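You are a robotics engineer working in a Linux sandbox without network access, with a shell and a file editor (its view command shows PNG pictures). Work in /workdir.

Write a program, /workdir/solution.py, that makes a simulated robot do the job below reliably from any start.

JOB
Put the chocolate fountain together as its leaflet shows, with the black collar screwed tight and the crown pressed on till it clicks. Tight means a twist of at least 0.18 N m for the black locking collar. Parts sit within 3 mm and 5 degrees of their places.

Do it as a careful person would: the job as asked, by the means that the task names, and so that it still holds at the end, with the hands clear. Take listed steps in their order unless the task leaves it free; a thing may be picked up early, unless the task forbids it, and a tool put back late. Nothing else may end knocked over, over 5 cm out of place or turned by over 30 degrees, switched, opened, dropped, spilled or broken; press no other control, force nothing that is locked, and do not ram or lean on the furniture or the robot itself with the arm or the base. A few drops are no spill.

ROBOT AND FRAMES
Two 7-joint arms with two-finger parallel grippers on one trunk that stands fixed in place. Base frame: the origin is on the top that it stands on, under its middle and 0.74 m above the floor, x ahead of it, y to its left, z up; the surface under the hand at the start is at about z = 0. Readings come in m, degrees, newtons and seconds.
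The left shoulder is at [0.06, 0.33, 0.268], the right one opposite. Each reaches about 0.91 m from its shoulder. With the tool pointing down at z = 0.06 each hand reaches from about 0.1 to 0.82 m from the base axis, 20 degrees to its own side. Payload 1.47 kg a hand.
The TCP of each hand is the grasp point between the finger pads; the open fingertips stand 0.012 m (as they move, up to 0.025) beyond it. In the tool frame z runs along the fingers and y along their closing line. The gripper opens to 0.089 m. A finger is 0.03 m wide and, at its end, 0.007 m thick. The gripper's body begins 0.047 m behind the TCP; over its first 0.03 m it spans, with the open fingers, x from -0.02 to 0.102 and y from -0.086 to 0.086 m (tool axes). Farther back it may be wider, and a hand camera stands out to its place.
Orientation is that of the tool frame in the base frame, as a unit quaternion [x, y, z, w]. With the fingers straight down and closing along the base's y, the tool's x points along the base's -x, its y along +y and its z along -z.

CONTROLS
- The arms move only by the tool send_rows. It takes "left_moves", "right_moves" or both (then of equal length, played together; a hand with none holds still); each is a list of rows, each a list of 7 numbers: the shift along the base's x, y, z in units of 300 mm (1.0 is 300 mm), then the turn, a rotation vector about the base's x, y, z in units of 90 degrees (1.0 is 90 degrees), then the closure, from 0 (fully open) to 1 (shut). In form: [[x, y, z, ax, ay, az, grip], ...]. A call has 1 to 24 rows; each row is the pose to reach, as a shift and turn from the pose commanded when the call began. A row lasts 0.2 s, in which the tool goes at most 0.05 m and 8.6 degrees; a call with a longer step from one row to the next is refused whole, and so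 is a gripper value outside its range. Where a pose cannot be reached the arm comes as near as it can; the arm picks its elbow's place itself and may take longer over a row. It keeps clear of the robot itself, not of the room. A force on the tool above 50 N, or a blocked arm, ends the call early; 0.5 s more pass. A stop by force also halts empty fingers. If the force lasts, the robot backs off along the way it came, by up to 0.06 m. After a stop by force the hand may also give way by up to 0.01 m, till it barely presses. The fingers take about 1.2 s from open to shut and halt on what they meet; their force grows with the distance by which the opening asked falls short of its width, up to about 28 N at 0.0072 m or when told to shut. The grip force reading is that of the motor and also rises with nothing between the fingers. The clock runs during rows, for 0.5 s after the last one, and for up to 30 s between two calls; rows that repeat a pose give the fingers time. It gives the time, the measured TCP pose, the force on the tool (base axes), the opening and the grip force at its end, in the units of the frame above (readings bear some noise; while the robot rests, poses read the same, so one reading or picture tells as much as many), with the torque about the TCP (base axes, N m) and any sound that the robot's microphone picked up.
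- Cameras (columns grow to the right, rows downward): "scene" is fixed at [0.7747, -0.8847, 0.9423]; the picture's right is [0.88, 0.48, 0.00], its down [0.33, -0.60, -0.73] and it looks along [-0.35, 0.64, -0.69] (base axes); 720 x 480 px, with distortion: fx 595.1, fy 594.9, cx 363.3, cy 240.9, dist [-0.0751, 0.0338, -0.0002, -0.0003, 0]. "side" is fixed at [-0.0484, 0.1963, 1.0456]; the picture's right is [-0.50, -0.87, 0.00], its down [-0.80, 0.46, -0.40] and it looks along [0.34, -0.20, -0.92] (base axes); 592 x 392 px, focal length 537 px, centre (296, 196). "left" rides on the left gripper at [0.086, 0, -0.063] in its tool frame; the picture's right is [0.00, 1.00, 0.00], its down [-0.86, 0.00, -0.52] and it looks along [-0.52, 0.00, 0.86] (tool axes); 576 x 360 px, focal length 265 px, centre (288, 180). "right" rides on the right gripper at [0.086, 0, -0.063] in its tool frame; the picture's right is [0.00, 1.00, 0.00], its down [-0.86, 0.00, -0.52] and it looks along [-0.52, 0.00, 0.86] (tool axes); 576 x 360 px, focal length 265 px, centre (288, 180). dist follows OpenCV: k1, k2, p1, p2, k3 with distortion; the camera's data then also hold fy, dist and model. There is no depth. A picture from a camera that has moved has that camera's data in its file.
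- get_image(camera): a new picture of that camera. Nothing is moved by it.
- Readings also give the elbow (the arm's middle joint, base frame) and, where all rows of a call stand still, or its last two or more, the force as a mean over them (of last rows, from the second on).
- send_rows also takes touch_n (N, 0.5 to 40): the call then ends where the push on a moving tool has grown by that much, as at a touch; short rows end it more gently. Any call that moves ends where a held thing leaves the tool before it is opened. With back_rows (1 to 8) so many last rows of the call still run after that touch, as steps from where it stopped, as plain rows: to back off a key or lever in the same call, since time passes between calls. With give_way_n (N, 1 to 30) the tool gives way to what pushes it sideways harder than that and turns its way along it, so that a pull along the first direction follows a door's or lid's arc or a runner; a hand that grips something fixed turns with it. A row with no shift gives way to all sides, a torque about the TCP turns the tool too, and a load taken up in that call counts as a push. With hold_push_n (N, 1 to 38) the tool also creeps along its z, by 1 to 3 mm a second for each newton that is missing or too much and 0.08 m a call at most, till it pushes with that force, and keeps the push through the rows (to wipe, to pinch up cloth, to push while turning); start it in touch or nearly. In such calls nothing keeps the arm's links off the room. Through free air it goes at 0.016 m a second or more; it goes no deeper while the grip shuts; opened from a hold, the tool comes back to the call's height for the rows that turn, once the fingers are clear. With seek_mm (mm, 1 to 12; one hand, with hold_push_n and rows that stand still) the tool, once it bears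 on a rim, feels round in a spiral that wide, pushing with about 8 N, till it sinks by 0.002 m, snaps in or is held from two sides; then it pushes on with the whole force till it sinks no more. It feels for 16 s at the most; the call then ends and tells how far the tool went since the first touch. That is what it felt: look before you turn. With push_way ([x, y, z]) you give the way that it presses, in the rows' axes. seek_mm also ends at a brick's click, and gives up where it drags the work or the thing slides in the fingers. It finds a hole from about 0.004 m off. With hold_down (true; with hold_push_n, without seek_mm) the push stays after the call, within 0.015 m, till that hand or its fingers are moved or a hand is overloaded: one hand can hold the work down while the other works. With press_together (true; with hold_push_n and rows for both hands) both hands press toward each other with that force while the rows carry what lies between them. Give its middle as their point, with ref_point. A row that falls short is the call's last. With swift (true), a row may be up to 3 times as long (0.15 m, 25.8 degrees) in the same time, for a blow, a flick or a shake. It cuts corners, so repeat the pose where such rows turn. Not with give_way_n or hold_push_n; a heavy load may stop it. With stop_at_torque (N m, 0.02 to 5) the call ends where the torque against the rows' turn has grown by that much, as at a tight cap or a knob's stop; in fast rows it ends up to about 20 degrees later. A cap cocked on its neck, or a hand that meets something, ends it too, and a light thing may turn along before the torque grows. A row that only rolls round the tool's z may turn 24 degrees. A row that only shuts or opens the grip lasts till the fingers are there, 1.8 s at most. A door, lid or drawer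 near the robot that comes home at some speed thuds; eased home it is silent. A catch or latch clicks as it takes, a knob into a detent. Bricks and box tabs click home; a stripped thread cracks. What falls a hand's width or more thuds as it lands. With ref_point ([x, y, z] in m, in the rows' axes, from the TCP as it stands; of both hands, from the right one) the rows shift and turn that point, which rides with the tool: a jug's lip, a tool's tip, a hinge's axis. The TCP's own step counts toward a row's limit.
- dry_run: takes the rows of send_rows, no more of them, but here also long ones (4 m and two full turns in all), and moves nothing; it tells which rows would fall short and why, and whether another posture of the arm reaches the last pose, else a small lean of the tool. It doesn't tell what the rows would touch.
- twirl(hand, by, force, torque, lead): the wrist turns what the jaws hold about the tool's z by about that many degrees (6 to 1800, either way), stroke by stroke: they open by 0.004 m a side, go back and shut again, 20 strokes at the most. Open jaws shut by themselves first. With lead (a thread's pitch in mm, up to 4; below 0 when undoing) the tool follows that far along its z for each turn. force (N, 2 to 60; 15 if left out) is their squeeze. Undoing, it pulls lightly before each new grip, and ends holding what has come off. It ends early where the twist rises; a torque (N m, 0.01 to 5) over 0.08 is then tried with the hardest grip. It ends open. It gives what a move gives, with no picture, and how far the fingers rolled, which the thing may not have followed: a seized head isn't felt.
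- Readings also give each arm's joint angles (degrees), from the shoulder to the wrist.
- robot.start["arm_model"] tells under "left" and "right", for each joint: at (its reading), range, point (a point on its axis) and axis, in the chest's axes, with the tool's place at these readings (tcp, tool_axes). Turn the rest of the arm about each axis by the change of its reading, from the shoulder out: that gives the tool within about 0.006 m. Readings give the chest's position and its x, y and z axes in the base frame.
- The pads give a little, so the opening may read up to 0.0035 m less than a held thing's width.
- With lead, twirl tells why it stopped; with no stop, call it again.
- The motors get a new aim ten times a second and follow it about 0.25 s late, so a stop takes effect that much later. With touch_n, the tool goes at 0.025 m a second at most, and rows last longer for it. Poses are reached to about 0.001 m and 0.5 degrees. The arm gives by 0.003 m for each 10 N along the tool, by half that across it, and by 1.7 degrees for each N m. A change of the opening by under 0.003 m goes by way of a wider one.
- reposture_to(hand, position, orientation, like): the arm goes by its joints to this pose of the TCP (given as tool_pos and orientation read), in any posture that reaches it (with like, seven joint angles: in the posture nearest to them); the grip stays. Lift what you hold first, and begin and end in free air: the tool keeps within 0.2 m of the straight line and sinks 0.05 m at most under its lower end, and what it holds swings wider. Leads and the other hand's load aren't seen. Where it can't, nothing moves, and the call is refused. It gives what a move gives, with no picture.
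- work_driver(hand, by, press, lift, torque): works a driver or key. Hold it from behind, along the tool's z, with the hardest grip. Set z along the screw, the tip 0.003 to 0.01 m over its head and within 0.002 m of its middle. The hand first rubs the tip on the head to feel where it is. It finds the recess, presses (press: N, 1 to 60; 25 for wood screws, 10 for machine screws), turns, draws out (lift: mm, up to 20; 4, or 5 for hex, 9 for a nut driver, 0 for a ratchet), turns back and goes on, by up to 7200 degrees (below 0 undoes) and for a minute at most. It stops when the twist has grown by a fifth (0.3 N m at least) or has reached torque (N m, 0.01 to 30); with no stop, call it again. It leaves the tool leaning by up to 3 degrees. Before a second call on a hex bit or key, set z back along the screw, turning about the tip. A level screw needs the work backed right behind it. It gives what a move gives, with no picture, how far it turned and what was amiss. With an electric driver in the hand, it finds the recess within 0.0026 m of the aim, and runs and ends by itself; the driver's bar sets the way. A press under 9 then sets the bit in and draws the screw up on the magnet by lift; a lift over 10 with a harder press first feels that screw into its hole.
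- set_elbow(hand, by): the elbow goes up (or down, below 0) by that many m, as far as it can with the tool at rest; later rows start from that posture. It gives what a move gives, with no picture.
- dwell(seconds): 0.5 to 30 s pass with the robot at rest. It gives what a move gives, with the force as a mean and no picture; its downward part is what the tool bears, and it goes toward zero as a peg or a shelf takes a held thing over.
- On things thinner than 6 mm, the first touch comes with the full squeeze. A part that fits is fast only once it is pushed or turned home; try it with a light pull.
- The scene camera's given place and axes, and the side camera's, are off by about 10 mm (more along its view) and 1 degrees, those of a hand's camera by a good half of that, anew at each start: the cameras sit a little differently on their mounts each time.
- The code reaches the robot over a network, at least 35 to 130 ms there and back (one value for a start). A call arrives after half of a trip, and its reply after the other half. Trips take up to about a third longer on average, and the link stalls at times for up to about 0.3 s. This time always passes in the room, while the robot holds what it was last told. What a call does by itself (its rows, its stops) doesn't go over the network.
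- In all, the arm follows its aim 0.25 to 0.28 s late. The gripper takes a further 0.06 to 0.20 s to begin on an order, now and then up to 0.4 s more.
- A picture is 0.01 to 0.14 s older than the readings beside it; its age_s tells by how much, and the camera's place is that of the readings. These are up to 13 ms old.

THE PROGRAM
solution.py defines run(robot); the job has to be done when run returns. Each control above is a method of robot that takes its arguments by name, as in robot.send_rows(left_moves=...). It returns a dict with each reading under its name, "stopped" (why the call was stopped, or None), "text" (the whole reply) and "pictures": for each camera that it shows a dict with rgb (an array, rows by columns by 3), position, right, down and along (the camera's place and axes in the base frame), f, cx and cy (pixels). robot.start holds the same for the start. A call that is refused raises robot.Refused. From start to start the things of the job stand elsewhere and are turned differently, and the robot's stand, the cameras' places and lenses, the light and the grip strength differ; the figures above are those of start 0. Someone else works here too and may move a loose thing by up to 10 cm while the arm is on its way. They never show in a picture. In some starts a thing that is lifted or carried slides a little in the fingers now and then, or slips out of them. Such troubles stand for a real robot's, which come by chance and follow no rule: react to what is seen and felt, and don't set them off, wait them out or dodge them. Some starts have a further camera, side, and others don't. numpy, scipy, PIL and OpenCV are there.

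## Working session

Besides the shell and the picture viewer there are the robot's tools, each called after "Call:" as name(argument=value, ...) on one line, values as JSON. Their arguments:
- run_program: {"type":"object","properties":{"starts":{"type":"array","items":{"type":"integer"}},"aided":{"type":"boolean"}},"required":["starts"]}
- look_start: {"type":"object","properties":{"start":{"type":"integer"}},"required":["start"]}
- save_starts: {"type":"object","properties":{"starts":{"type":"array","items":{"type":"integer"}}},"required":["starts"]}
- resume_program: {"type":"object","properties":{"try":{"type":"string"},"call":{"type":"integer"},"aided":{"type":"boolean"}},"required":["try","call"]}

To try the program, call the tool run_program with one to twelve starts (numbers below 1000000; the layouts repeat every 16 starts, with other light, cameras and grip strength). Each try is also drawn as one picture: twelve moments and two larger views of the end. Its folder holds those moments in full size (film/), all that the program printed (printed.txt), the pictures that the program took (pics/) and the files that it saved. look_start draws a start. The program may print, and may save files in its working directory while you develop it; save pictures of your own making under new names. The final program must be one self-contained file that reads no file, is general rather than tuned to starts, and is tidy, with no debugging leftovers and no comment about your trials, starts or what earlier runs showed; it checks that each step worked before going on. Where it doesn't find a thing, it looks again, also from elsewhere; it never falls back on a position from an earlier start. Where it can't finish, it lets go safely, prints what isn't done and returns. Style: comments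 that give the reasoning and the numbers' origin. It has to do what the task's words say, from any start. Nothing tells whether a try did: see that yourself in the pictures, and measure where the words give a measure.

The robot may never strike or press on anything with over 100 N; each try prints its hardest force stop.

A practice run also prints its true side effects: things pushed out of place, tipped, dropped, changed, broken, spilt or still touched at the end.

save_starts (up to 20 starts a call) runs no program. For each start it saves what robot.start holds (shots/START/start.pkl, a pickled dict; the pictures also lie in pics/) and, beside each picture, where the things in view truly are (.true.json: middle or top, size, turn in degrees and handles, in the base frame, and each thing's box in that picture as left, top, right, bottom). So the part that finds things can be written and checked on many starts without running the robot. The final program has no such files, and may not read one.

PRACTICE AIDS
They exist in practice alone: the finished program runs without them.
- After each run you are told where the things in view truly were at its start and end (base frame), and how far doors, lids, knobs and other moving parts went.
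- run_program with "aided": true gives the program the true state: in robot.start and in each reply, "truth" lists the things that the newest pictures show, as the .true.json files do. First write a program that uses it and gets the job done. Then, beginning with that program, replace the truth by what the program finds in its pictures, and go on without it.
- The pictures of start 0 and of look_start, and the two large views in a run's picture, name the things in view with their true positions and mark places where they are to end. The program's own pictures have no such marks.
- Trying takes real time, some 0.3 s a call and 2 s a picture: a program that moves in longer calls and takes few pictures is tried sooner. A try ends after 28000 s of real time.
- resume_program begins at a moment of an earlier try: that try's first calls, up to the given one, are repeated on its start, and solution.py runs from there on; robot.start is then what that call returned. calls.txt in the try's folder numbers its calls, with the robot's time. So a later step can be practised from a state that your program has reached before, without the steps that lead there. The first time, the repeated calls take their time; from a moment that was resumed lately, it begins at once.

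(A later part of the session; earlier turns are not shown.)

Call:
run_program(starts=[171,172,173,174,175,176,177,178,179,180,181,182], aided=false)

```text
start 171: the program ran to its end; ended at 566 s after 281 calls; force stops 0; side effects: none; picture: runs/054_start171/film.png
truly, at the start (base frame, m): red sealing ring middle [0.27, 0.077, 0.019], turned -90.0 degrees; steel chocolate basin middle [0.43, 0.152, 0.026], turned -90.0 degrees; cream auger middle [0.275, -0.158, 0.073], turned -90.0 degrees; stepped steel tower middle [0.252, -0.38, 0.084], turned -126.0 degrees; large steel tier middle [0.45, -0.223, 0.025], turned -90.0 degrees; medium steel tier middle [0.445, -0.376, 0.024], turned -90.0 degrees; small steel tier middle [0.181, -0.057, 0.019], turned 171.0 degrees; black locking collar middle [0.123, 0.106, 0.008], turned -63.0 degrees; brown crown cup middle [0.196, 0.253, 0.017], turned 3.0 degrees; chocolate fountain base middle [0.38, -0.048, 0.069], turned -90.0 degrees; teal fountain board middle [0.375, -0.048, 0.011], turned -90.0 degrees; chocolate fountain leaflet middle [0.644, -0.048, 0.133], turned -90.0 degrees
truly, at the end (base frame, m): red sealing ring middle [0.385, -0.047, 0.087], turned -120.0 degrees; steel chocolate basin middle [0.385, -0.047, 0.106], turned -120.0 degrees; cream auger middle [0.385, -0.047, 0.173], turned -60.0 degrees; stepped steel tower middle [0.384, -0.047, 0.168], turned -22.0 degrees; large steel tier middle [0.383, -0.047, 0.138], turned -75.0 degrees; medium steel tier middle [0.384, -0.048, 0.177], turned -61.0 degrees; small steel tier middle [0.384, -0.048, 0.212], turned -115.0 degrees; black locking collar middle [0.385, -0.048, 0.1], turned -77.0 degrees; brown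 crown cup middle [0.384, -0.047, 0.243], turned 79.0 degrees
The fountain is put together: the collar is tight and the crown has clicked.

start 172: the program ran to its end; ended at 663 s after 318 calls; force stops 0; side effects: none; picture: runs/054_start172/film.png
truly, at the start (base frame, m): red sealing ring middle [0.27, 0.127, 0.019], turned -90.0 degrees; steel chocolate basin middle [0.43, 0.202, 0.026], turned -90.0 degrees; cream auger middle [0.275, -0.108, 0.073], turned -90.0 degrees; stepped steel tower middle [0.078, -0.073, 0.021], turned 83.0 degrees; large steel tier middle [0.45, -0.173, 0.025], turned -90.0 degrees; medium steel tier middle [0.445, -0.326, 0.024], turned -90.0 degrees; small steel tier middle [0.197, -0.281, 0.021], turned 66.0 degrees; black locking collar middle [0.166, -0.017, 0.008], turned -95.0 degrees; brown crown cup middle [0.219, 0.238, 0.021], turned -22.0 degrees; chocolate fountain base middle [0.38, 0.002, 0.069], turned -90.0 degrees; teal fountain board middle [0.375, 0.002, 0.011], turned -90.0 degrees; chocolate fountain leaflet middle [0.645, 0.029, 0.133], turned -90.0 degrees
truly, at the end (base frame, m): red sealing ring middle [0.385, 0.003, 0.087], turned -121.0 degrees; steel chocolate basin middle [0.385, 0.003, 0.106], turned -106.0 degrees; cream auger middle [0.385, 0.003, 0.173], turned -59.0 degrees; stepped steel tower middle [0.386, 0.003, 0.168], turned 85.0 degrees; large steel tier middle [0.386, 0.003, 0.138], turned -75.0 degrees; medium steel tier middle [0.386, 0.004, 0.177], turned -78.0 degrees; small steel tier middle [0.386, 0.003, 0.212], turned 47.0 degrees; black locking collar middle [0.385, 0.003, 0.1], turned -109.0 degrees; brown crown cup middle [0.386, 0.003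, 0.243], turned -36.0 degrees
The fountain is put together: the collar is tight and the crown has clicked.

start 173: the program ran to its end; ended at 725 s after 337 calls; force stops 0; side effects: none; picture: runs/054_start173/film.png
truly, at the start (base frame, m): red sealing ring middle [0.27, 0.127, 0.019], turned -90.0 degrees; steel chocolate basin middle [0.43, 0.202, 0.026], turned -90.0 degrees; cream auger middle [0.275, -0.108, 0.073], turned -90.0 degrees; stepped steel tower middle [0.066, -0.183, 0.022], turned 96.0 degrees; large steel tier middle [0.45, -0.173, 0.025], turned -90.0 degrees; medium steel tier middle [0.445, -0.326, 0.024], turned -90.0 degrees; small steel tier middle [0.234, -0.319, 0.023], turned 167.0 degrees; black locking collar middle [0.245, 0.23, 0.017], turned -49.0 degrees; brown crown cup middle [0.239, 0.369, 0.021], turned 2.0 degrees; chocolate fountain base middle [0.38, 0.002, 0.069], turned -90.0 degrees; teal fountain board middle [0.375, 0.002, 0.011], turned -90.0 degrees; chocolate fountain leaflet middle [0.644, 0.002, 0.133], turned -90.0 degrees
truly, at the end (base frame, m): red sealing ring middle [0.386, 0.002, 0.087], turned -121.0 degrees; steel chocolate basin middle [0.385, 0.003, 0.106], turned -92.0 degrees; cream auger middle [0.385, 0.002, 0.173], turned -45.0 degrees; stepped steel tower middle [0.385, 0.003, 0.168], turned 2.0 degrees; large steel tier middle [0.385, 0.002, 0.138], turned -75.0 degrees; medium steel tier middle [0.385, 0.003, 0.177], turned -72.0 degrees; small steel tier middle [0.385, 0.003, 0.212], turned 77.0 degrees; black locking collar middle [0.385, 0.002, 0.1], turned -150.0 degrees; brown crown cup middle [0.385, 0.003, 0.243], turned 47.0 degrees
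While fitting the tower: the left arm finds no free way.
While fitting the tower: the tower lies otherwise than it seemed.
The fountain is put together: the collar is tight and the crown has clicked.

start 174: the program ran to its end; ended at 794 s after 403 calls; force stops 0; side effects: none; picture: runs/054_start174/film.png
truly, at the start (base frame, m): red sealing ring middle [0.22, 0.177, 0.019], turned -90.0 degrees; steel chocolate basin middle [0.38, 0.252, 0.026], turned -90.0 degrees; cream auger middle [0.225, -0.058, 0.073], turned -90.0 degrees; stepped steel tower middle [0.033, -0.141, 0.021], turned 94.0 degrees; large steel tier middle [0.4, -0.123, 0.025], turned -90.0 degrees; medium steel tier middle [0.395, -0.276, 0.024], turned -90.0 degrees; small steel tier middle [0.185, -0.287, 0.023], turned -62.0 degrees; black locking collar middle [0.109, 0.066, 0.008], turned -151.0 degrees; brown crown cup middle [0.151, 0.254, 0.019], turned 83.0 degrees; chocolate fountain base middle [0.33, 0.052, 0.069], turned -90.0 degrees; chocolate fountain leaflet middle [0.599, 0.047, 0.133], turned -90.0 degrees; teal fountain board middle [0.325, 0.052, 0.011], turned -90.0 degrees
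truly, at the end (base frame, m): red sealing ring middle [0.334, 0.052, 0.087], turned -121.0 degrees; steel chocolate basin middle [0.335, 0.053, 0.106], turned -91.0 degrees; cream auger middle [0.336, 0.052, 0.173], turned -60.0 degrees; stepped steel tower middle [0.335, 0.052, 0.168], turned -72.0 degrees; large steel tier middle [0.335, 0.052, 0.138], turned -78.0 degrees; medium steel tier middle [0.335, 0.052, 0.177], turned -93.0 degrees; small steel tier middle [0.335, 0.052, 0.212], turned -80.0 degrees; black locking collar middle [0.335, 0.052, 0.1], turned -165.0 degrees; brown crown cup middle [0.335, 0.052, 0.243], turned 24.0 degrees
While fitting the medium tier: the part slipped out of the fingers.
While fitting the small tier: the part slipped out of the fingers.
While fitting the small tier: the part slipped out of the fingers.
While fitting the crown: reposture_to was refused: it found no way there; nothing moved.
The fountain is put together: the collar is tight and the crown has clicked.

start 175: the program ran to its end; ended at 616 s after 306 calls; force stops 0; side effects: none; picture: runs/054_start175/film.png
truly, at the start (base frame, m): red sealing ring middle [0.27, 0.077, 0.019], turned -90.0 degrees; steel chocolate basin middle [0.43, 0.152, 0.026], turned -90.0 degrees; cream auger middle [0.275, -0.158, 0.073], turned -90.0 degrees; stepped steel tower middle [0.221, -0.245, 0.084], turned -20.0 degrees; large steel tier middle [0.45, -0.223, 0.025], turned -90.0 degrees; medium steel tier middle [0.445, -0.376, 0.024], turned -90.0 degrees; small steel tier middle [0.238, -0.375, 0.023], turned -175.0 degrees; black locking collar middle [0.155, -0.133, 0.008], turned -34.0 degrees; brown crown cup middle [0.172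, 0.056, 0.012], turned -83.0 degrees; chocolate fountain base middle [0.38, -0.048, 0.069], turned -90.0 degrees; teal fountain board middle [0.375, -0.048, 0.011], turned -90.0 degrees; chocolate fountain leaflet middle [0.644, -0.048, 0.133], turned -90.0 degrees
truly, at the end (base frame, m): red sealing ring middle [0.384, -0.048, 0.087], turned -123.0 degrees; steel chocolate basin middle [0.385, -0.047, 0.106], turned -93.0 degrees; cream auger middle [0.385, -0.047, 0.173], turned -58.0 degrees; stepped steel tower middle [0.385, -0.047, 0.168], turned -80.0 degrees; large steel tier middle [0.385, -0.047, 0.138], turned -75.0 degrees; medium steel tier middle [0.386, -0.047, 0.177], turned -74.0 degrees; small steel tier middle [0.385, -0.047, 0.212], turned 142.0 degrees; brown crown cup middle [0.385, -0.047, 0.243], turned -128.0 degrees
The fountain is put together: the collar is tight and the crown has clicked.

start 176: the program ran to its end; ended at 596 s after 294 calls; force stops 0; side effects: none; picture: runs/054_start176/film.png
truly, at the start (base frame, m): red sealing ring middle [0.27, 0.127, 0.019], turned -90.0 degrees; steel chocolate basin middle [0.43, 0.202, 0.026], turned -90.0 degrees; cream auger middle [0.275, -0.108, 0.073], turned -90.0 degrees; stepped steel tower middle [0.075, -0.118, 0.021], turned 91.0 degrees; large steel tier middle [0.45, -0.173, 0.025], turned -90.0 degrees; medium steel tier middle [0.445, -0.326, 0.024], turned -90.0 degrees; small steel tier middle [0.3, -0.313, 0.023], turned -90.0 degrees; black locking collar middle [0.195, 0.092, 0.012], turned 161.0 degrees; brown crown cup middle [0.231, 0.368, 0.021], turned -109.0 degrees; chocolate fountain base middle [0.38, 0.002, 0.069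], turned -90.0 degrees; teal fountain board middle [0.375, 0.002, 0.011], turned -90.0 degrees; chocolate fountain leaflet middle [0.644, 0.002, 0.133], turned -90.0 degrees
truly, at the end (base frame, m): steel chocolate basin middle [0.386, 0.002, 0.106], turned -104.0 degrees; cream auger middle [0.386, 0.002, 0.173], turned -72.0 degrees; stepped steel tower middle [0.385, 0.002, 0.168], turned -176.0 degrees; large steel tier middle [0.385, 0.002, 0.138], turned -76.0 degrees; medium steel tier middle [0.385, 0.002, 0.177], turned -77.0 degrees; small steel tier middle [0.385, 0.002, 0.212], turned -30.0 degrees; black locking collar middle [0.385, 0.002, 0.1], turned 89.0 degrees; brown crown cup middle [0.385, 0.002, 0.243], turned -64.0 degrees
The fountain is put together: the collar is tight and the crown has clicked.

start 177: the program ran to its end; ended at 739 s after 365 calls; force stops 0; side effects: none; picture: runs/054_start177/film.png
truly, at the start (base frame, m): red sealing ring middle [0.22, 0.177, 0.019], turned -90.0 degrees; steel chocolate basin middle [0.38, 0.252, 0.026], turned -90.0 degrees; cream auger middle [0.225, -0.058, 0.073], turned -90.0 degrees; stepped steel tower middle [0.026, -0.071, 0.021], turned -94.0 degrees; large steel tier middle [0.4, -0.123, 0.025], turned -90.0 degrees; medium steel tier middle [0.395, -0.276, 0.024], turned -90.0 degrees; small steel tier middle [0.15, -0.178, 0.021], turned 94.0 degrees; black locking collar middle [0.041, 0.209, 0.008], turned 65.0 degrees; brown crown cup middle [0.187, 0.067, 0.021], turned 78.0 degrees; chocolate fountain leaflet middle [0.594, 0.052, 0.133], turned -90.0 degrees; chocolate fountain base middle [0.33, 0.052, 0.069], turned -90.0 degrees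; teal fountain board middle [0.325, 0.052, 0.011], turned -90.0 degrees
truly, at the end (base frame, m): red sealing ring middle [0.335, 0.052, 0.087], turned -127.0 degrees; steel chocolate basin middle [0.334, 0.052, 0.106], turned -110.0 degrees; cream auger middle [0.335, 0.052, 0.173], turned -90.0 degrees; stepped steel tower middle [0.335, 0.051, 0.168], turned -158.0 degrees; large steel tier middle [0.336, 0.051, 0.138], turned -90.0 degrees; medium steel tier middle [0.335, 0.051, 0.177], turned -62.0 degrees; small steel tier middle [0.335, 0.051, 0.212], turned 108.0 degrees; black locking collar middle [0.334, 0.052, 0.1], turned 45.0 degrees; brown crown cup middle [0.335, 0.051, 0.243], turned 77.0 degrees
While fitting the tower: the fingers closed to 41 mm on the tower.
While fitting the medium tier: the part slipped out of the fingers.
The fountain is put together: the collar is tight and the crown has clicked.

start 178: the program ran to its end; ended at 992 s after 480 calls; force stops 0; side effects: none; picture: runs/054_start178/film.png
truly, at the start (base frame, m): red sealing ring middle [0.22, 0.127, 0.019], turned -90.0 degrees; steel chocolate basin middle [0.38, 0.202, 0.026], turned -90.0 degrees; cream auger middle [0.225, -0.108, 0.073], turned -90.0 degrees; stepped steel tower middle [0.123, 0.012, 0.075], turned 82.0 degrees; large steel tier middle [0.4, -0.173, 0.025], turned -90.0 degrees; medium steel tier middle [0.154, -0.197, 0.023], turned 173.0 degrees; small steel tier middle [0.182, -0.356, 0.023], turned 70.0 degrees; black locking collar middle [0.163, 0.369, 0.017], turned -173.0 degrees; brown crown cup middle [0.045, 0.174, 0.012], turned 41.0 degrees; chocolate fountain base middle [0.33, 0.002, 0.069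], turned -90.0 degrees; chocolate fountain leaflet middle [0.594, 0.002, 0.133], turned -90.0 degrees; teal fountain board middle [0.325, 0.002, 0.011], turned -90.0 degrees
truly, at the end (base frame, m): red sealing ring middle [0.335, 0.002, 0.087], turned -124.0 degrees; steel chocolate basin middle [0.335, 0.001, 0.106], turned -94.0 degrees; cream auger middle [0.335, 0.002, 0.173], turned -90.0 degrees; stepped steel tower middle [0.334, 0.002, 0.168], turned 105.0 degrees; large steel tier middle [0.334, 0.003, 0.138], turned -75.0 degrees; medium steel tier middle [0.334, 0.002, 0.177], turned 174.0 degrees; small steel tier middle [0.334, 0.002, 0.212], turned 37.0 degrees; black locking collar middle [0.335, 0.001, 0.1], turned 120.0 degrees; brown crown cup middle [0.334, 0.002, 0.243], turned 0.0 degrees
While fitting the tower: the part slipped out of the fingers.
While fitting the tower: the tower lies otherwise than it seemed.
While fitting the tower: reposture_to was refused: it found no way there; nothing moved.
While fitting the medium tier: the part slipped out of the fingers.
While fitting the small tier: the part slipped out of the fingers.
The fountain is put together: the collar is tight and the crown has clicked.

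start 179: the program ran to its end; ended at 646 s after 309 calls; force stops 0; side effects: none; picture: runs/054_start179/film.png
truly, at the start (base frame, m): red sealing ring middle [0.27, 0.127, 0.019], turned -90.0 degrees; steel chocolate basin middle [0.43, 0.202, 0.026], turned -90.0 degrees; cream auger middle [0.275, -0.108, 0.073], turned -90.0 degrees; stepped steel tower middle [0.212, -0.014, 0.084], turned 3.0 degrees; large steel tier middle [0.45, -0.173, 0.025], turned -90.0 degrees; medium steel tier middle [0.445, -0.326, 0.024], turned -90.0 degrees; small steel tier middle [0.195, -0.189, 0.021], turned -90.0 degrees; black locking collar middle [0.125, 0.075, 0.008], turned -129.0 degrees; brown crown cup middle [0.203, 0.355, 0.019], turned 119.0 degrees; chocolate fountain base middle [0.38, 0.002, 0.069], turned -90.0 degrees; teal fountain board middle [0.375, 0.002, 0.011], turned -90.0 degrees; chocolate fountain leaflet middle [0.644, 0.002, 0.133], turned -90.0 degrees
truly, at the end (base frame, m): red sealing ring middle [0.385, 0.002, 0.087], turned -121.0 degrees; steel chocolate basin middle [0.385, 0.002, 0.106], turned -120.0 degrees; cream auger middle [0.385, 0.002, 0.173], turned -45.0 degrees; stepped steel tower middle [0.385, 0.003, 0.168], turned 18.0 degrees; large steel tier middle [0.385, 0.003, 0.138], turned -75.0 degrees; medium steel tier middle [0.385, 0.002, 0.177], turned -76.0 degrees; small steel tier middle [0.385, 0.003, 0.212], turned -92.0 degrees; black locking collar middle [0.385, 0.002, 0.1], turned 172.0 degrees; brown crown cup middle [0.385, 0.003, 0.243], turned -178.0 degrees
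While fitting the basin: the basin is not where it was.
The fountain is put together: the collar is tight and the crown has clicked.

start 180: the program ran to its end; ended at 653 s after 316 calls; force stops 0; side effects: none; picture: runs/054_start180/film.png
truly, at the start (base frame, m): red sealing ring middle [0.27, 0.127, 0.019], turned -90.0 degrees; steel chocolate basin middle [0.43, 0.202, 0.026], turned -90.0 degrees; cream auger middle [0.275, -0.108, 0.073], turned -90.0 degrees; stepped steel tower middle [0.074, -0.204, 0.021], turned 97.0 degrees; large steel tier middle [0.45, -0.173, 0.025], turned -90.0 degrees; medium steel tier middle [0.445, -0.326, 0.024], turned -90.0 degrees; small steel tier middle [0.227, -0.359, 0.023], turned -12.0 degrees; black locking collar middle [0.168, -0.025, 0.008], turned 27.0 degrees; brown crown cup middle [0.126, 0.157, 0.012], turned 73.0 degrees; chocolate fountain base middle [0.38, 0.002, 0.069], turned -90.0 degrees; teal fountain board middle [0.375, 0.002, 0.011], turned -90.0 degrees; chocolate fountain leaflet middle [0.644, 0.002, 0.133], turned -90.0 degrees
truly, at the end (base frame, m): steel chocolate basin middle [0.385, 0.001, 0.106], turned -91.0 degrees; cream auger middle [0.386, 0.001, 0.173], turned -60.0 degrees; stepped steel tower middle [0.385, 0.001, 0.168], turned -26.0 degrees; large steel tier middle [0.385, 0.001, 0.138], turned -60.0 degrees; medium steel tier middle [0.385, 0.001, 0.177], turned -77.0 degrees; small steel tier middle [0.385, 0.001, 0.212], turned -40.0 degrees; brown crown cup middle [0.385, 0.001, 0.243], turned 74.0 degrees
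The fountain is put together: the collar is tight and the crown has clicked.

start 181: the program ran to its end; ended at 688 s after 333 calls; force stops 0; side effects: none; picture: runs/054_start181/film.png
truly, at the start (base frame, m): red sealing ring middle [0.27, 0.127, 0.019], turned -90.0 degrees; steel chocolate basin middle [0.43, 0.202, 0.026], turned -90.0 degrees; cream auger middle [0.275, -0.108, 0.073], turned -90.0 degrees; stepped steel tower middle [0.09, -0.206, 0.022], turned -90.0 degrees; large steel tier middle [0.45, -0.173, 0.025], turned -90.0 degrees; medium steel tier middle [0.445, -0.326, 0.024], turned -90.0 degrees; small steel tier middle [0.217, -0.331, 0.023], turned -30.0 degrees; black locking collar middle [0.156, 0.125, 0.008], turned -138.0 degrees; brown crown cup middle [0.217, 0.326, 0.021], turned 29.0 degrees; chocolate fountain base middle [0.38, 0.002, 0.069], turned -90.0 degrees; teal fountain board middle [0.375, 0.002, 0.011], turned -90.0 degrees; chocolate fountain leaflet middle [0.644, 0.002, 0.133], turned -90.0 degrees
truly, at the end (base frame, m): steel chocolate basin middle [0.385, 0.003, 0.106], turned -108.0 degrees; cream auger middle [0.385, 0.002, 0.173], turned -75.0 degrees; stepped steel tower middle [0.384, 0.003, 0.168], turned 169.0 degrees; large steel tier middle [0.384, 0.003, 0.138], turned -78.0 degrees; medium steel tier middle [0.385, 0.003, 0.177], turned -75.0 degrees; small steel tier middle [0.384, 0.003, 0.212], turned -102.0 degrees; black locking collar middle [0.385, 0.002, 0.1], turned 72.0 degrees; brown crown cup middle [0.384, 0.003, 0.243], turned 75.0 degrees
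While fitting the tower: the fingers closed to 40 mm on the tower.
The fountain is put together: the collar is tight and the crown has clicked.

start 182: the program ran to its end; ended at 743 s after 368 calls; force stops 0; side effects: none; picture: runs/054_start182/film.png
truly, at the start (base frame, m): red sealing ring middle [0.27, 0.177, 0.019], turned -90.0 degrees; steel chocolate basin middle [0.43, 0.252, 0.026], turned -90.0 degrees; cream auger middle [0.275, -0.058, 0.073], turned -90.0 degrees; stepped steel tower middle [0.106, -0.118, 0.022], turned -105.0 degrees; large steel tier middle [0.45, -0.123, 0.025], turned -90.0 degrees; medium steel tier middle [0.445, -0.276, 0.024], turned -90.0 degrees; small steel tier middle [0.197, -0.18, 0.021], turned -164.0 degrees; black locking collar middle [0.169, 0.104, 0.008], turned -47.0 degrees; brown crown cup middle [0.229, 0.401, 0.021], turned -145.0 degrees; chocolate fountain base middle [0.38, 0.052, 0.069], turned -90.0 degrees; teal fountain board middle [0.375, 0.052, 0.011], turned -90.0 degrees; chocolate fountain leaflet middle [0.644, 0.052, 0.133], turned -90.0 degrees
truly, at the end (base frame, m): red sealing ring middle [0.386, 0.052, 0.087], turned -91.0 degrees; steel chocolate basin middle [0.386, 0.052, 0.106], turned -91.0 degrees; cream auger middle [0.385, 0.052, 0.173], turned -91.0 degrees; stepped steel tower middle [0.385, 0.053, 0.168], turned 144.0 degrees; large steel tier middle [0.385, 0.053, 0.138], turned -81.0 degrees; medium steel tier middle [0.385, 0.053, 0.177], turned -87.0 degrees; small steel tier middle [0.385, 0.053, 0.212], turned -133.0 degrees; black locking collar middle [0.385, 0.052, 0.1], turned -106.0 degrees; brown crown cup middle [0.385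, 0.053, 0.243], turned -85.0 degrees
While fitting the tower: the part slipped out of the fingers.
While fitting the tower: the part slipped out of the fingers.
The fountain is put together: the collar is tight and the crown has clicked.
```

```bash
cd /workdir && ls runs/054_start175 runs/054_start175/film && cat runs/054_start175/printed.txt | tail -5 && grep -n -i "twirl\|torque\|click\|thud" runs/054_start175/calls.txt | cut -c1-260 | head -30; head -5 runs/054_start175/calls.txt | cut -c1-300
```

```text
runs/054_start175:
calls.txt
film
film.png
pics
printed.txt
solution.py

runs/054_start175/film:
00_0s.png
01_23s.png
02_47s.png
03_84s.png
04_110s.png
05_139s.png
06_165s.png
07_206s.png
08_322s.png
09_400s.png
10_500s.png
11_616s.png
The fountain is put together: the collar is tight and the crown has clicked.
139:139 274.9 s twirl
141:141 322.1 s twirl
1 2.1 s reposture_to
2 3.4 s reposture_to
3 5.2 s reposture_to
4 6.8 s reposture_to
5 8.3 s reposture_to
```

View /workdir/runs/054_start180/film.png

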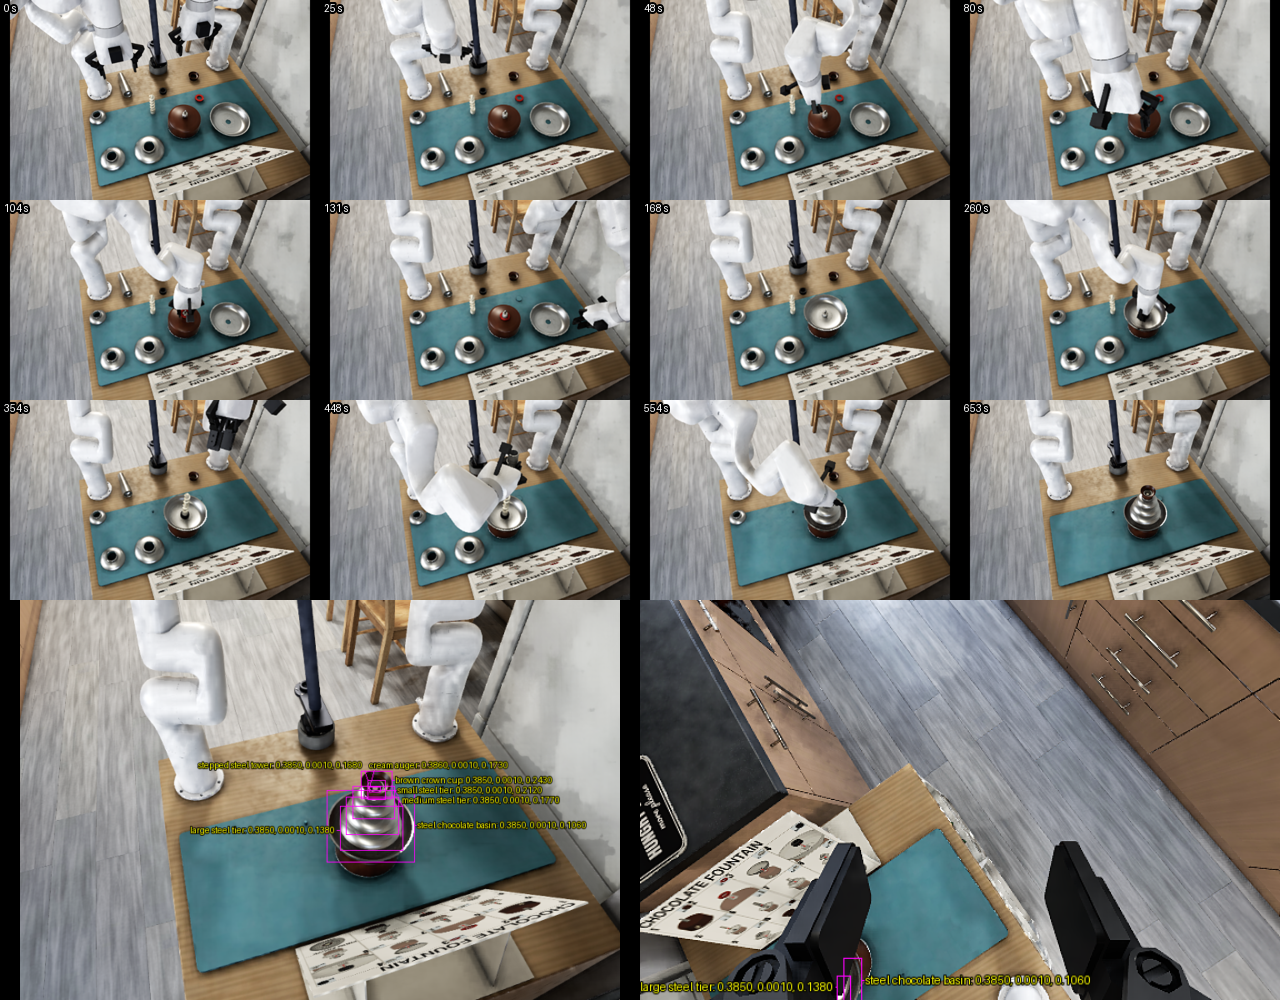

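```bash
cd /workdir && cat src/h_job.py
```

```text
# ---------------------------------------------------------------------------------------- grips

# The tool's pose in the part's frame, the width between the pads, their opening beforehand, the hand as balls.
Grip = collections.namedtuple("Grip", "cost pose width opening load")


def make_grips(cost, pose, width):
    """A grip with 8 mm of room at each finger, and a dearer one with 4 mm for parts that lie close together."""
    return [Grip(cost + extra, pose, width, opening, np.vstack([hand_balls(opening), hand_balls(width)]))
            for extra, opening in ((0, width + 0.016), (80, width + 0.008))]


def band_grips(radius, low, leans, cost=0.0, short=0.0):
    """Grips on a band of this radius (mm), with the pads' lowest corner at height low (mm).

    Leans are from the part's axis, with the camera uppermost, or lowermost if below 0; the first is liked best.
    For a part that stands close before something, the pads may stop short by so many mm.
    """
    grips = []
    for lean in leans:
        # The corner lies so far from the axis that the pad meets the band within 2 mm above it.
        slope, side = np.tan(np.radians(np.clip(abs(lean), 1, 89))), -1 if lean < 0 else 1
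        aside = side * (np.clip(2 / slope - 2 * slope, -min(13, radius - 4), 15) + short)
        axes, corner = tool_axes(0.0, -float(lean)), np.array([-0.015 * side, 0, fingertip(radius / 500)])
        pose = Pose(np.array([aside, 0, low]) / 1000 - axes @ corner, axes)
        grips += make_grips(cost + abs(lean - leans[0]), pose, radius / 500)
    return grips


def cross_grips(radius, height, leans, cost):
    """Grips for a part that lies in a tight spot: across its axis at this height, with the camera on either side."""
    pads = UP * (fingertip(radius / 500) - 0.011)
    attitudes = [tool_axes(0.0, -float(lean)) @ rot_z(flip) for lean in leans for flip in (0.0, 180.0)]
    return [grip for axes in attitudes
            for grip in make_grips(cost, Pose(UP * height / 1000 - axes @ pads, axes), radius / 500)]


def rim_grips():
    """The basin is too wide for the fingers, so they pinch 22 mm of its wall, which slants by 31.5 degrees."""
    axes = rot_y(31.5) @ rot_z(90.0) @ rot_y(180.0)
    pose = Pose(np.array([0.085, 0, 0.0318]) + axes[:, 2] * (0.022 - fingertip(0.007)), axes)
    return [grip for way in (0.0, 180.0) for grip in make_grips(0, pose * Pose(R=rot_z(way)), 0.007)[:1]]


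GRIPS = {
    "ring": band_grips(20.9, 1.5, (0, 15, 30, -20)) + band_grips(20.9, 1.5, (50,), 200),
    "basin": rim_grips(),
    "collar": band_grips(17.6, 3, (0, 15, 30, 45, -15, -30)) + band_grips(17.6, 1.5, (45, 55, -30), 200, short=7),
    "auger": band_grips(12, 88, (0, 30)) + band_grips(12, 70, (60, 90), 80) + cross_grips(12, 20, (90, 115, 140), 200),
    "tower": (band_grips(18.2, 86, (75, 60, 90)) + band_grips(20.8, 48, (75, 90), 15)
              + band_grips(15.6, 121, (0, 25, 50), 15) + cross_grips(23.5, 24, (90, 115, 140), 60)
              + cross_grips(23.5, 10, (90, 115, 140, 155), 300)),
    # Tiers are held by their necks. The lower a tier's seat, the more the hand must lean to pass the tower.
    "large tier": band_grips(25.3, 20.5, (55, 65, 45)),
    "medium tier": band_grips(22.7, 19.5, (35, 20, 50)),
    "small tier": band_grips(20.2, 17.5, (0, 20, 35, 50, -20)),
    "crown": (band_grips(26.9, 6, (0, 20, 40, -15, -30)) + band_grips(26.9, 6, (45, 55, -30), 200, short=8)
              + cross_grips(26.9, 22, (60, 85, 110), 200) + cross_grips(20.3, -6.5, (135,), 300)),
}

# -------------------------------------------------------------------------------------- the job

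# In the leaflet's order: how high each part's foot sits over the base's foot, as felt on lowering it.
SEATS = {"ring": 0.075, "basin": 0.081, "collar": 0.084, "auger": 0.100, "tower": 0.084,
         "large tier": 0.1135, "medium tier": 0.153, "small tier": 0.189, "crown": 0.222}
# How high its foot is when it meets the rim over which it must slide with the least play.
RIMS = {"ring": 0.098, "basin": 0.098, "collar": 0.098, "auger": 0.119, "tower": 0.099,
        "large tier": 0.153, "medium tier": 0.189, "small tier": 0.219, "crown": 0.234}
# The collar first rests on its thread, 3 turns of 2 mm up; the crown on its catch.
LOOSE = {"collar": 0.006, "crown": 0.002}
PITCH = 0.002
LIFT = 0.035  # frees a part of its pedestal or peg, and of low neighbours
HEADROOM = 0.04  # over the fountain's top: a part that slides in the fingers may hang 3 cm lower
TIGHT = 0.25  # N m: the 0.18 that is asked for, and a margin for the readings' scatter
FIRM = 0.3  # N m: what is aimed at; at about 0.4 the pads slip or the base turns along

# A place to put a part, how far over it the part arrives, and how far to the side of it it rises to that height.
Goal = collections.namedtuple("Goal", "pose rise aside")
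Pick = collections.namedtuple("Pick", "arm plan option grip")


class Job:
    def __init__(self, robot):
        # Until the board is found, it is taken to lie where it brings the leaflet and the fridge nearest.
        self.link, self.room = Link(robot), Room((0.325, -0.05))
        self.arms = {hand: Arm(self.link, hand, self.room) for hand in HANDS}
        for hand, arm in self.arms.items():
            arm.other = self.arms[OTHER[hand]]
        self.scout = Scout(self.arms, self.room)
        self.stubs, self.grip, self.mishap = [], None, False
        self.failed = []  # (arm, tool pose) of picks that went wrong

    # ---------------------------------------------------------------------------------- places

    def seat(self, name):
        return Pose([*self.room.parts["base"].p[:2], BOARD_TOP + SEATS[name]])

    def seat_goal(self, name):
        """The part rises 25 mm outside the basin, and arrives high enough to clear the top even if it has slid."""
        pose = self.seat(name).moved(UP * LOOSE.get(name, 0))
        top = max(self.room.parts[other].p[2] + SHAPES[other].height for other in self.room.mounted)
        return Goal(pose, top + HEADROOM - pose.p[2], SHAPES["basin"].radius + SHAPES[name].radius + 0.025)

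    def is_placed(self, name):
        """Whether the part was last seen at its seat, or as high over it as it rests before it is fastened."""
        pose, middle = self.room.parts[name], SHAPES[name].middle
        off = pose.to_world(middle) - self.seat(name).to_world(middle)
        return (np.hypot(*off[:2]) < 0.0028 and -0.0028 < off[2] < 0.0028 + LOOSE.get(name, 0)
                and angle_between(pose.axis, UP) < 4.5)

    def is_home(self, name):
        """The crown must also have clicked: tilted by 7 degrees it slides past its catch, and has to go on anew."""
        return name in self.room.parts and self.is_placed(name) and (name != "crown" or self.link.heard_click())

    def spare_room(self, name, pose):
        """The room that a part at this pose has to all other things; none if it is not wholly on the board."""
        points = pose.to_world(BULKS[name].cover[:, :3])
        if not self.room.floor(points).all():
            return 0.0
        return min(np.min(self.room.distances(points, [name])[1:]),
                   np.linalg.norm(points[:, None, :2] - self.stubs, axis=-1).min() - 0.025)

    def spare_goals(self, name, attitudes=None):
        """Free places on the board to set a part down, the roomiest first.

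        Unless told otherwise, long parts are laid flat; a crown that is upside down can be turned by way of its side.
        """
        attitudes = attitudes or [Pose()] * (name not in LONG) + lying(name)[::3] * (name in LYING)
        spots = ColourMap.area(self.room.board - BOARD_HALF, self.room.board + BOARD_HALF)[::8, ::8].reshape(-1, 3)
        found = []
        for attitude, spot in itertools.product(attitudes, spots):
            pose = attitude.moved(spot + UP * BOARD_TOP)
            room = self.spare_room(name, pose)
            if room > 0.015:
                found.append((min(room, 0.05) - 0.05 * np.linalg.norm(spot[:2] - self.room.board), pose))
        return [Goal(pose, 0.03, 0.0) for _, pose in sorted(found, key=lambda item: -item[0])]

    # -------------------------------------------------------------------------------- planning

    def landings(self, arm, name, grip, goal):
        """The ways to hold the part over the goal: options, and free (costs, option numbers, postures); or None."""
        options = [Option(0, [tool.moved(UP * rise) for rise in np.linspace(0, goal.rise, 6)], grip.load)
                   for tool in around(goal.pose, grip.pose)]
        batches = list(arm.free_postures(options, [name], lambda q, _: 0))
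        return (options, *(np.concatenate(column)[::5] for column in zip(*batches))) if batches else None

    def failures(self, arm, tool):
        """How often a pick much like this one has gone wrong: within 2 cm and some 20 degrees."""
        return sum(arm is other and np.linalg.norm(tool.p - tried.p) < 0.02 and np.linalg.norm(tool.R - tried.R) < 0.5
                   for other, tried in self.failed)

    def picks(self, arm, name, goal):
        """Yields the ways for this arm to pick the part up so that it can take it to the goal, best first."""
        pose, options, owners, landings = self.room.parts[name], [], [], {}
        back = 0.06 if pose.p[2] < 0.15 else 0.1  # high on the fountain the fingers must also pass the tower
        for k, grip in enumerate(GRIPS[name]):
            own = [Option(grip.cost + 150 * self.failures(arm, tool),
                          [tool.moved(-tool.axis * back * share) for share in (0, 0.5, 1)], grip.load)
                   for tool in around(pose, grip.pose)]
            own = [option for option in own if arm.hand_room(option, [name]) > 0]
            if own:
                if grip.pose not in landings:
                    landings[grip.pose] = self.landings(arm, name, grip, goal)
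                if landings[grip.pose]:
                    options, owners = options + own, owners + [k] * len(own)

        def effort(q, which):
            total, owner = 0.25 * joint_distance(q, arm.q), np.array(owners)[which]
            for k in set(owner):
                _, costs, _, ends = landings[GRIPS[name][k].pose]
                total[owner == k] += (costs + 0.7 * joint_distance(q[owner == k, None], ends)).min(1)
            return total

        for plan in itertools.islice(arm.plans(options, [name], effort), 12):
            option = options[plan.option]
            if arm.straight_way(plan.posture, [option.tools[0].moved(UP * LIFT)]) is not None:
                yield Pick(arm, plan, option, GRIPS[name][owners[plan.option]])

    def best_pick(self, name, goal):
        """The cheaper of the two arms' best picks, or None."""
        found = [pick for arm in self.arms.values() for pick in itertools.islice(self.picks(arm, name, goal), 1)]
        return min(found, key=lambda pick: pick.plan.cost, default=None)

    def choose(self, name):
        """A goal and a pick for the part: straight to its seat, else to a place from where that can be done."""
        for arm in self.arms.values():
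            arm.park()
        goal, pose = self.seat_goal(name), self.room.parts[name]
        direct = self.best_pick(name, goal)
        # An easy pick costs up to 250. A dearer one is cramped or has failed, so two easier ones are the safer way.
        limit = direct.plan.cost - 60 if direct else np.inf
        for spare in self.spare_goals(name)[:18] if limit > 250 else ():
            pick = self.best_pick(name, spare)
            if pick and pick.plan.cost < limit:
                self.room.parts[name] = spare.pose
                onward = self.best_pick(name, goal)
                self.room.parts[name] = pose
                if onward and onward.plan.cost < limit:
                    return spare, pick
        if not direct:
            self.scout.forget(name)
            raise Trouble("neither arm can take the %s from where it lies" % name)
        return goal, direct

    # -------------------------------------------------------------------------------- handling

    def reach_round(self, arm, name, plan, option, grip):
        """Bring the open fingers round a part, after a last look at it."""
        planned, middle = self.room.parts[name], SHAPES[name].middle
        arm.enter([plan])
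        arm.set_gap(grip.opening)
        view = self.scout.picture(arm)
        if not (self.is_placed(name) and self.scout.shows(name, view) or self.scout.confirm(name, view)):
            self.scout.forget(name)
            raise Trouble("the %s is not where it was" % name)
        pose = self.room.parts[name]
        shift = pose.to_world(middle) - planned.to_world(middle)
        tilt = swing(planned.axis, pose.axis)
        tools = [tool.turned(tilt, planned.to_world(middle)).moved(shift) for tool in option.tools]
        as_planned = is_near(name, planned, pose) or (
            angle_between(planned.axis, pose.axis) < 15 and arm.straight_way(arm.q, tools[::-1]) is not None)
        if not as_planned or arm.hand_room(option._replace(tools=tools), [name]) < -0.001:
            raise Trouble("the %s lies otherwise than it seemed" % name)
        arm.go(tools[1])
        arm.move(tools[0], step=0.005, touch_n=5)
        if np.linalg.norm(arm.tool.p - tools[0].p) > 0.004:
            raise Trouble("the fingers met something at the %s" % name)

    def grasp(self, arm, name):
        """Shut the fingers, and tell by their gap that they hold the part; the pads give by up to 3.5 mm."""
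        arm.set_gap(0)
        if not -0.0045 < arm.gap - self.grip.width < 0.002:
            self.scout.forget(name)
            raise Trouble("the fingers closed to %.0f mm on the %s" % (1000 * arm.gap, name))

    def pick(self, arm, name, plan, option, grip):
        self.grip = grip
        self.reach_round(arm, name, plan, option, grip)
        self.grasp(arm, name)
        may_be_fast = name == "collar" or name == "crown" and self.link.heard_click()
        if may_be_fast and self.room.parts[name].p[2] > SEATS["ring"] and self.is_fast(arm):
            self.room.parts[name] = self.seat(name)
            raise Trouble("the %s is fast already" % name)
        arm.held, arm.in_hand, self.link.sounds = name, grip.pose.inverse(), ""
        self.scout.forget(name)

    def lift(self, arm):
        """Raise the held part till it is clear of its surroundings, or as far as the arm can."""
        # Beside an arm's foot the way up must slant: the zone that the robot keeps hands out of widens upward.
        hand, foot = hand_balls(arm.gap), SHOULDER * MIRROR["left" if arm.tool.p[1] > 0 else "right"]
        room = (capsule_distance(arm.tool.to_world(hand[:, :3]) + UP * LIFT, KEEP_OUT) - hand[:, 3]).min()
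        if room < 0:
            arm.go(arm.tool.moved(UP * LIFT + unit((arm.tool.p - foot) * [1, 1, 0]) * (0.006 - room)))
        tools = [arm.tool.moved(UP * height) for height in (LIFT, 0.07, 0.11, 0.16)]
        tools = [tool for tool in tools if arm.straight_way(arm.q, [tool]) is not None] or tools[:1]
        arm.go(max(tools, key=lambda tool: min(arm.load_clearance(tool.p, tool.R, arm.load()).min(), 0.012)))

    def check_hold(self, arm):
        """The basin is held by its edge. If it slides, it may sag by 30 degrees and would sweep the base along."""
        if arm.held == "basin" and not self.scout.sits_still(arm):
            if self.spare_room(arm.held, Pose([*(arm.tool * arm.in_hand).p[:2], BOARD_TOP])) > 0:
                self.lay_down(arm)
            raise Trouble("the basin sags in the fingers")

    def carry(self, arm, goal):
        """Take the held part to over the goal. It stays low till it is beside it, so that a slip does little harm."""
        landings = self.landings(arm, arm.held, self.grip._replace(pose=arm.in_hand.inverse()), goal)
        toward = ((arm.tool * arm.in_hand).to_world(SHAPES[arm.held].middle) - goal.pose.p) * [1, 1, 0]
        aside = toward * min(1, goal.aside / (np.linalg.norm(toward) + 1e-9))
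        fall = UP * (goal.pose.p[2] + goal.rise - BOARD_TOP - 0.045)
        plans, ways = [], []
        if landings:
            options, costs, numbers, ends = landings
            costs = costs + 0.7 * joint_distance(ends, arm.q)
            for k in np.argsort(costs)[:8]:
                over = options[numbers[k]].tools[-1]
                rising = arm.straight_way(ends[k], [over])
                if rising is not None:
                    out = [over.moved(aside - fall * share) for share in (0, 0.5, 1) if np.linalg.norm(aside) > 0.09]
                    out, entry = arm.free_part(rising[-1], out)
                    cost = costs[k] + 0.3 * joint_distance(entry, arm.q) - 15 * len(out)
                    plans.append(Plan(cost, len(ways), ends[k], entry))
                    ways.append(out[:1] * (len(out) > 1) + [over] * bool(out))
        for tool in ways[arm.enter(sorted(plans, key=lambda plan: plan.cost)).option]:
            self.check_hold(arm)
            arm.go(tool)

    def align(self, arm, doubt):
        """Measure the held part over the fountain and line it up there; returns its height over its seat."""
        # The hand's own camera sees a long part nearly end-on, and may be 5 degrees out on the crown's tilt.
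        doubt = doubt or arm.held in LONG + ("crown",)
        for _ in range(3):
            self.scout.measure_held(arm, self.grip.pose.inverse(), from_beside=doubt)
            goal, part = self.seat_goal(arm.held), arm.tool * arm.in_hand
            if angle_between(part.axis, UP) < 6 and np.linalg.norm((part.p - goal.pose.p)[:2]) < 0.02:
                upright = Pose(goal.pose.p + UP * (goal.rise - HEADROOM + 0.01), swing(part.axis, UP) @ part.R)
                arm.go(upright * arm.in_hand.inverse())
                return (arm.tool * arm.in_hand).p[2] - goal.pose.p[2]
            self.carry(arm, goal)
            doubt = True
        raise Trouble("the %s does not stay put in the fingers" % arm.held)

    @staticmethod
    def feel_in(arm, weight, probes):
        """Press on a part that is caught, and step toward the side that bears; returns whether it came free."""
        rows = [-UP * 0.0015] + [-UP * 0.0025] * 4  # some 4 N
        for _ in range(probes):
            arm.shift(rows)
            # About a point 3 cm up its axis, a rim's push from below and a wall's from the side turn it alike.
            force, torque = arm.wrench((arm.tool * arm.in_hand).to_world(UP * 0.03))
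            if force[2] + weight < 1.5 and np.hypot(*force[:2]) < 2:
                return True
            step = 0.001 * unit(np.cross(UP, torque))
            rows = [UP * 0.0045] + [step + UP * rise for rise in (0.0045, 0.0025, 0.001, 0, 0, 0, 0)]
        return False

    def insert(self, arm, name):
        """Lower the held part over its rim and onto its seat, by feel."""
        goal = self.seat_goal(name)
        rim = BOARD_TOP + RIMS[name] - goal.pose.p[2]
        # A part that goes no farther when it is this near to its seat is down, and has slid in the fingers.
        near = min(0.008, 0.45 * rim)
        for attempt in range(4):
            short = self.align(arm, doubt=self.mishap or attempt > 0)
            arm.shift([STILL] * 3)
            weight, seated = -arm.reading("mean force")[2], arm.tool.moved(-UP * short)
            for _ in range(4):
                touched = arm.sink(short + 0.01, [short - rim, short, short + 0.004])
                short = arm.tool.p[2] - seated.p[2]
                if short < 0.003 or not self.feel_in(arm, weight, 3 if short < near else 8):
                    break
                short = arm.tool.p[2] - seated.p[2]
            if touched and short < near or name == "crown" and self.link.heard_click():
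                return
            for height in (short + 0.003, goal.rise):  # back along the axis, so that it drags nothing with it
                arm.go(seated.moved(UP * height))
        raise Trouble("the %s does not go down" % name)

    def press(self, arm):
        """Press the held crown down, 2 N harder each time, till it clicks; that takes some 4 N."""
        for _ in range(8):
            if self.link.heard_click() or arm.reading("wrist_force")[2] > 15:
                break
            arm.shift([-UP * 0.001] * 3)

    @staticmethod
    def is_fast(arm):
        """Pull lightly on the gripped part: a rise of 3 mm meets some 4 N if it is fast, and none if it is loose."""
        arm.shift([STILL] * 5)
        before = arm.reading("mean force")[2]
        arm.shift([UP * 0.003] * 6)
        return arm.reading("mean force")[2] < min(before, 0) - 2.2

    def let_go(self, arm):
        arm.held = None
        arm.set_gap(self.grip.opening)
        arm.back_off()

    def check_seated(self, arm, name, loose=0.0):
        """Let go of a part on the fountain. Touch has told how deep it sits; pictures tell that it stays there."""
        self.room.parts[name] = self.seat(name).moved(UP * loose)
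        self.let_go(arm)
        if not any(self.scout.shows(name, view) for view in self.scout.views_of(name, self.scout.picture(arm))):
            self.scout.forget(name)
            raise Trouble("the %s is not seen in its place" % name)

    def transfer(self, name):
        goal, (arm, plan, option, grip) = self.choose(name)
        self.failed.append((arm, option.tools[0]))
        self.pick(arm, name, plan, option, grip)
        self.lift(arm)
        self.failed.pop()
        self.check_hold(arm)
        self.carry(arm, goal)
        if goal.aside:
            self.insert(arm, name)
            if name == "crown":
                self.press(arm)
            self.check_seated(arm, name, LOOSE[name] if name == "collar" else 0.0)
        else:
            self.lay_down(arm)

    def reach_collar(self, grip):
        """Bring the open fingers of either arm round the collar on the fountain, from above; returns that arm."""
        for arm in self.arms.values():
            arm.park()
        options = [Option(0, [tool, tool.moved(UP * 0.03), tool.moved(UP * 0.06)], grip.load)
                   for tool in around(self.room.parts["collar"], grip.pose)]
        # The last joint does the screwing, so it should stand in the middle of its range.
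        found = [(arm, plan) for arm in self.arms.values() for plan in itertools.islice(
            arm.plans(options, ["collar"], lambda q, _: 0.3 * joint_distance(q, arm.q) + np.abs(q[:, 6])), 1)]
        if not found:
            raise Trouble("neither arm reaches the collar")
        (arm, plan), self.grip = min(found, key=lambda item: item[1].cost), grip
        self.reach_round(arm, "collar", plan, options[plan.option], grip)
        return arm

    @staticmethod
    def twist(arm):
        """Turn the gripped collar on by up to 14 degrees, and return the twist that it withstands.

        Single readings jump by 0.1 N m, which may also stop a twirl early; so the third highest counts.
        """
        twists = [0.0] * 3
        while len(twists) < 10 and sorted(twists)[-3] < FIRM:
            arm.rows([(STILL, arm.tool.axis * np.radians(2))] * 2)
            twists.append(-arm.reading("wrist_torque") @ arm.tool.axis)
        return sorted(twists)[-3]

    def tighten(self):
        """Screw the collar down, and feel that it is tight."""
        grip, twist = band_grips(17.6, 4, (0,))[0], 0.0
        arm, seat = self.reach_collar(grip), self.seat("collar")
        lowest, middle = (seat * grip.pose).p[2], self.room.parts["collar"].to_world(SHAPES["collar"].middle)
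        for _ in range(5):
            arm.go(Pose([*middle[:2], max(arm.tool.p[2], lowest + PITCH)], swing(arm.tool.axis, -UP) @ arm.tool.R))
            if self.link.call("twirl", hand=arm.hand, by=720, force=15, torque=TIGHT, lead=1000 * PITCH)["stopped"]:
                self.grasp(arm, "collar")
                twist = self.twist(arm)
                if twist > TIGHT:
                    break
                arm.set_gap(grip.opening)
        self.check_seated(arm, "collar")
        if twist <= TIGHT:
            raise Trouble("the collar is not tight")

    # --------------------------------------------------------------------------------- mishaps

    def set_down(self, arm):
        """Put the held part on a free place; if it sits too askew for that, the hand takes its usual pose.

        A long part that is held from above cannot be laid flat, and is stood up.
        """
        goals = self.spare_goals(arm.held)[:12] + self.spare_goals(arm.held, [Pose()])[:4] * (arm.held in LONG)
        for in_hand, goal in itertools.product((arm.in_hand, self.grip.pose.inverse()), goals):
            arm.in_hand = in_hand
            with contextlib.suppress(Blocked):
                self.carry(arm, goal)
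                break
        self.lay_down(arm)

    def lay_down(self, arm):
        """Lower the held part straight down till it touches, and let go."""
        name, part = arm.held, arm.tool * arm.in_hand
        height = part.to_world(BULKS[name].cover[:, :3])[:, 2].min() - BOARD_TOP
        arm.sink(height + 0.02, [height, height + 0.004, height + 0.008])
        self.room.parts[name] = arm.tool * arm.in_hand
        self.let_go(arm)
        self.scout.inspect(name, self.scout.picture(arm))

    def recover(self):
        """After a mishap: set down what is still held, and get the open hands clear."""
        for arm in self.arms.values():
            if arm.held:
                with contextlib.suppress(Trouble):  # emptied fingers take a moment to shut
                    arm.shift([STILL] * 3)
                if arm.gap > self.grip.width - 0.006:
                    self.set_down(arm)
                else:
                    self.scout.forget(arm.held, (arm.tool * arm.in_hand).p)
                    arm.held = None
            if arm.closure == 1:
                arm.set_gap(self.grip.opening)
            if arm.load_clearance(arm.tool.p, arm.tool.R, arm.load()).min() < 0.015:
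                arm.back_off()

    # ------------------------------------------------------------------------------ the whole

    def mount(self, name):
        """Take a part one step nearer to its seat, and fasten it if it is there."""
        if self.mishap:
            self.recover()
        if name not in self.room.parts:
            self.scout.find(name, self.seat(name))
        if not self.is_home(name):
            self.transfer(name)
        if self.is_home(name):
            if name == "collar":
                self.tighten()
            self.room.parts[name], self.mishap = self.seat(name), False
            self.room.mounted.append(name)

    def unfitted(self):
        return [name for name in SEATS if name not in self.room.mounted]

    def assemble(self):
        """Work on the first part that is not on the fountain, starting afresh after each mishap."""
        self.scout.survey()
        # The ring's pedestal and the auger's peg stay on the board.
        self.stubs = np.array([pose.p[:2] for name, pose in self.room.parts.items()
                               if name in ("base", "ring", "auger")])
        attempts = collections.Counter()
        while self.unfitted():
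            name = self.unfitted()[0]
            attempts[name] += 1
            if attempts[name] > 10:
                raise Trouble("the %s could not be fitted" % name)
            try:
                self.mount(name)
            except Trouble as trouble:
                print("While fitting the %s: %s." % (name, trouble))
                self.mishap = True

    def withdraw(self):
        """Leave nothing in the hands, and take them away."""
        with contextlib.suppress(Trouble):
            self.recover()
        for arm in self.arms.values():
            with contextlib.suppress(Trouble):
                if arm.held:
                    self.lay_down(arm)
                arm.park()


def run(robot):
    job = Job(robot)
    try:
        job.assemble()
    except Trouble as trouble:
        print("Not done, as %s: %s." % (trouble, ", ".join(job.unfitted())))
    else:
        print("The fountain is put together: the collar is tight and the crown has clicked.")
    job.withdraw()
```

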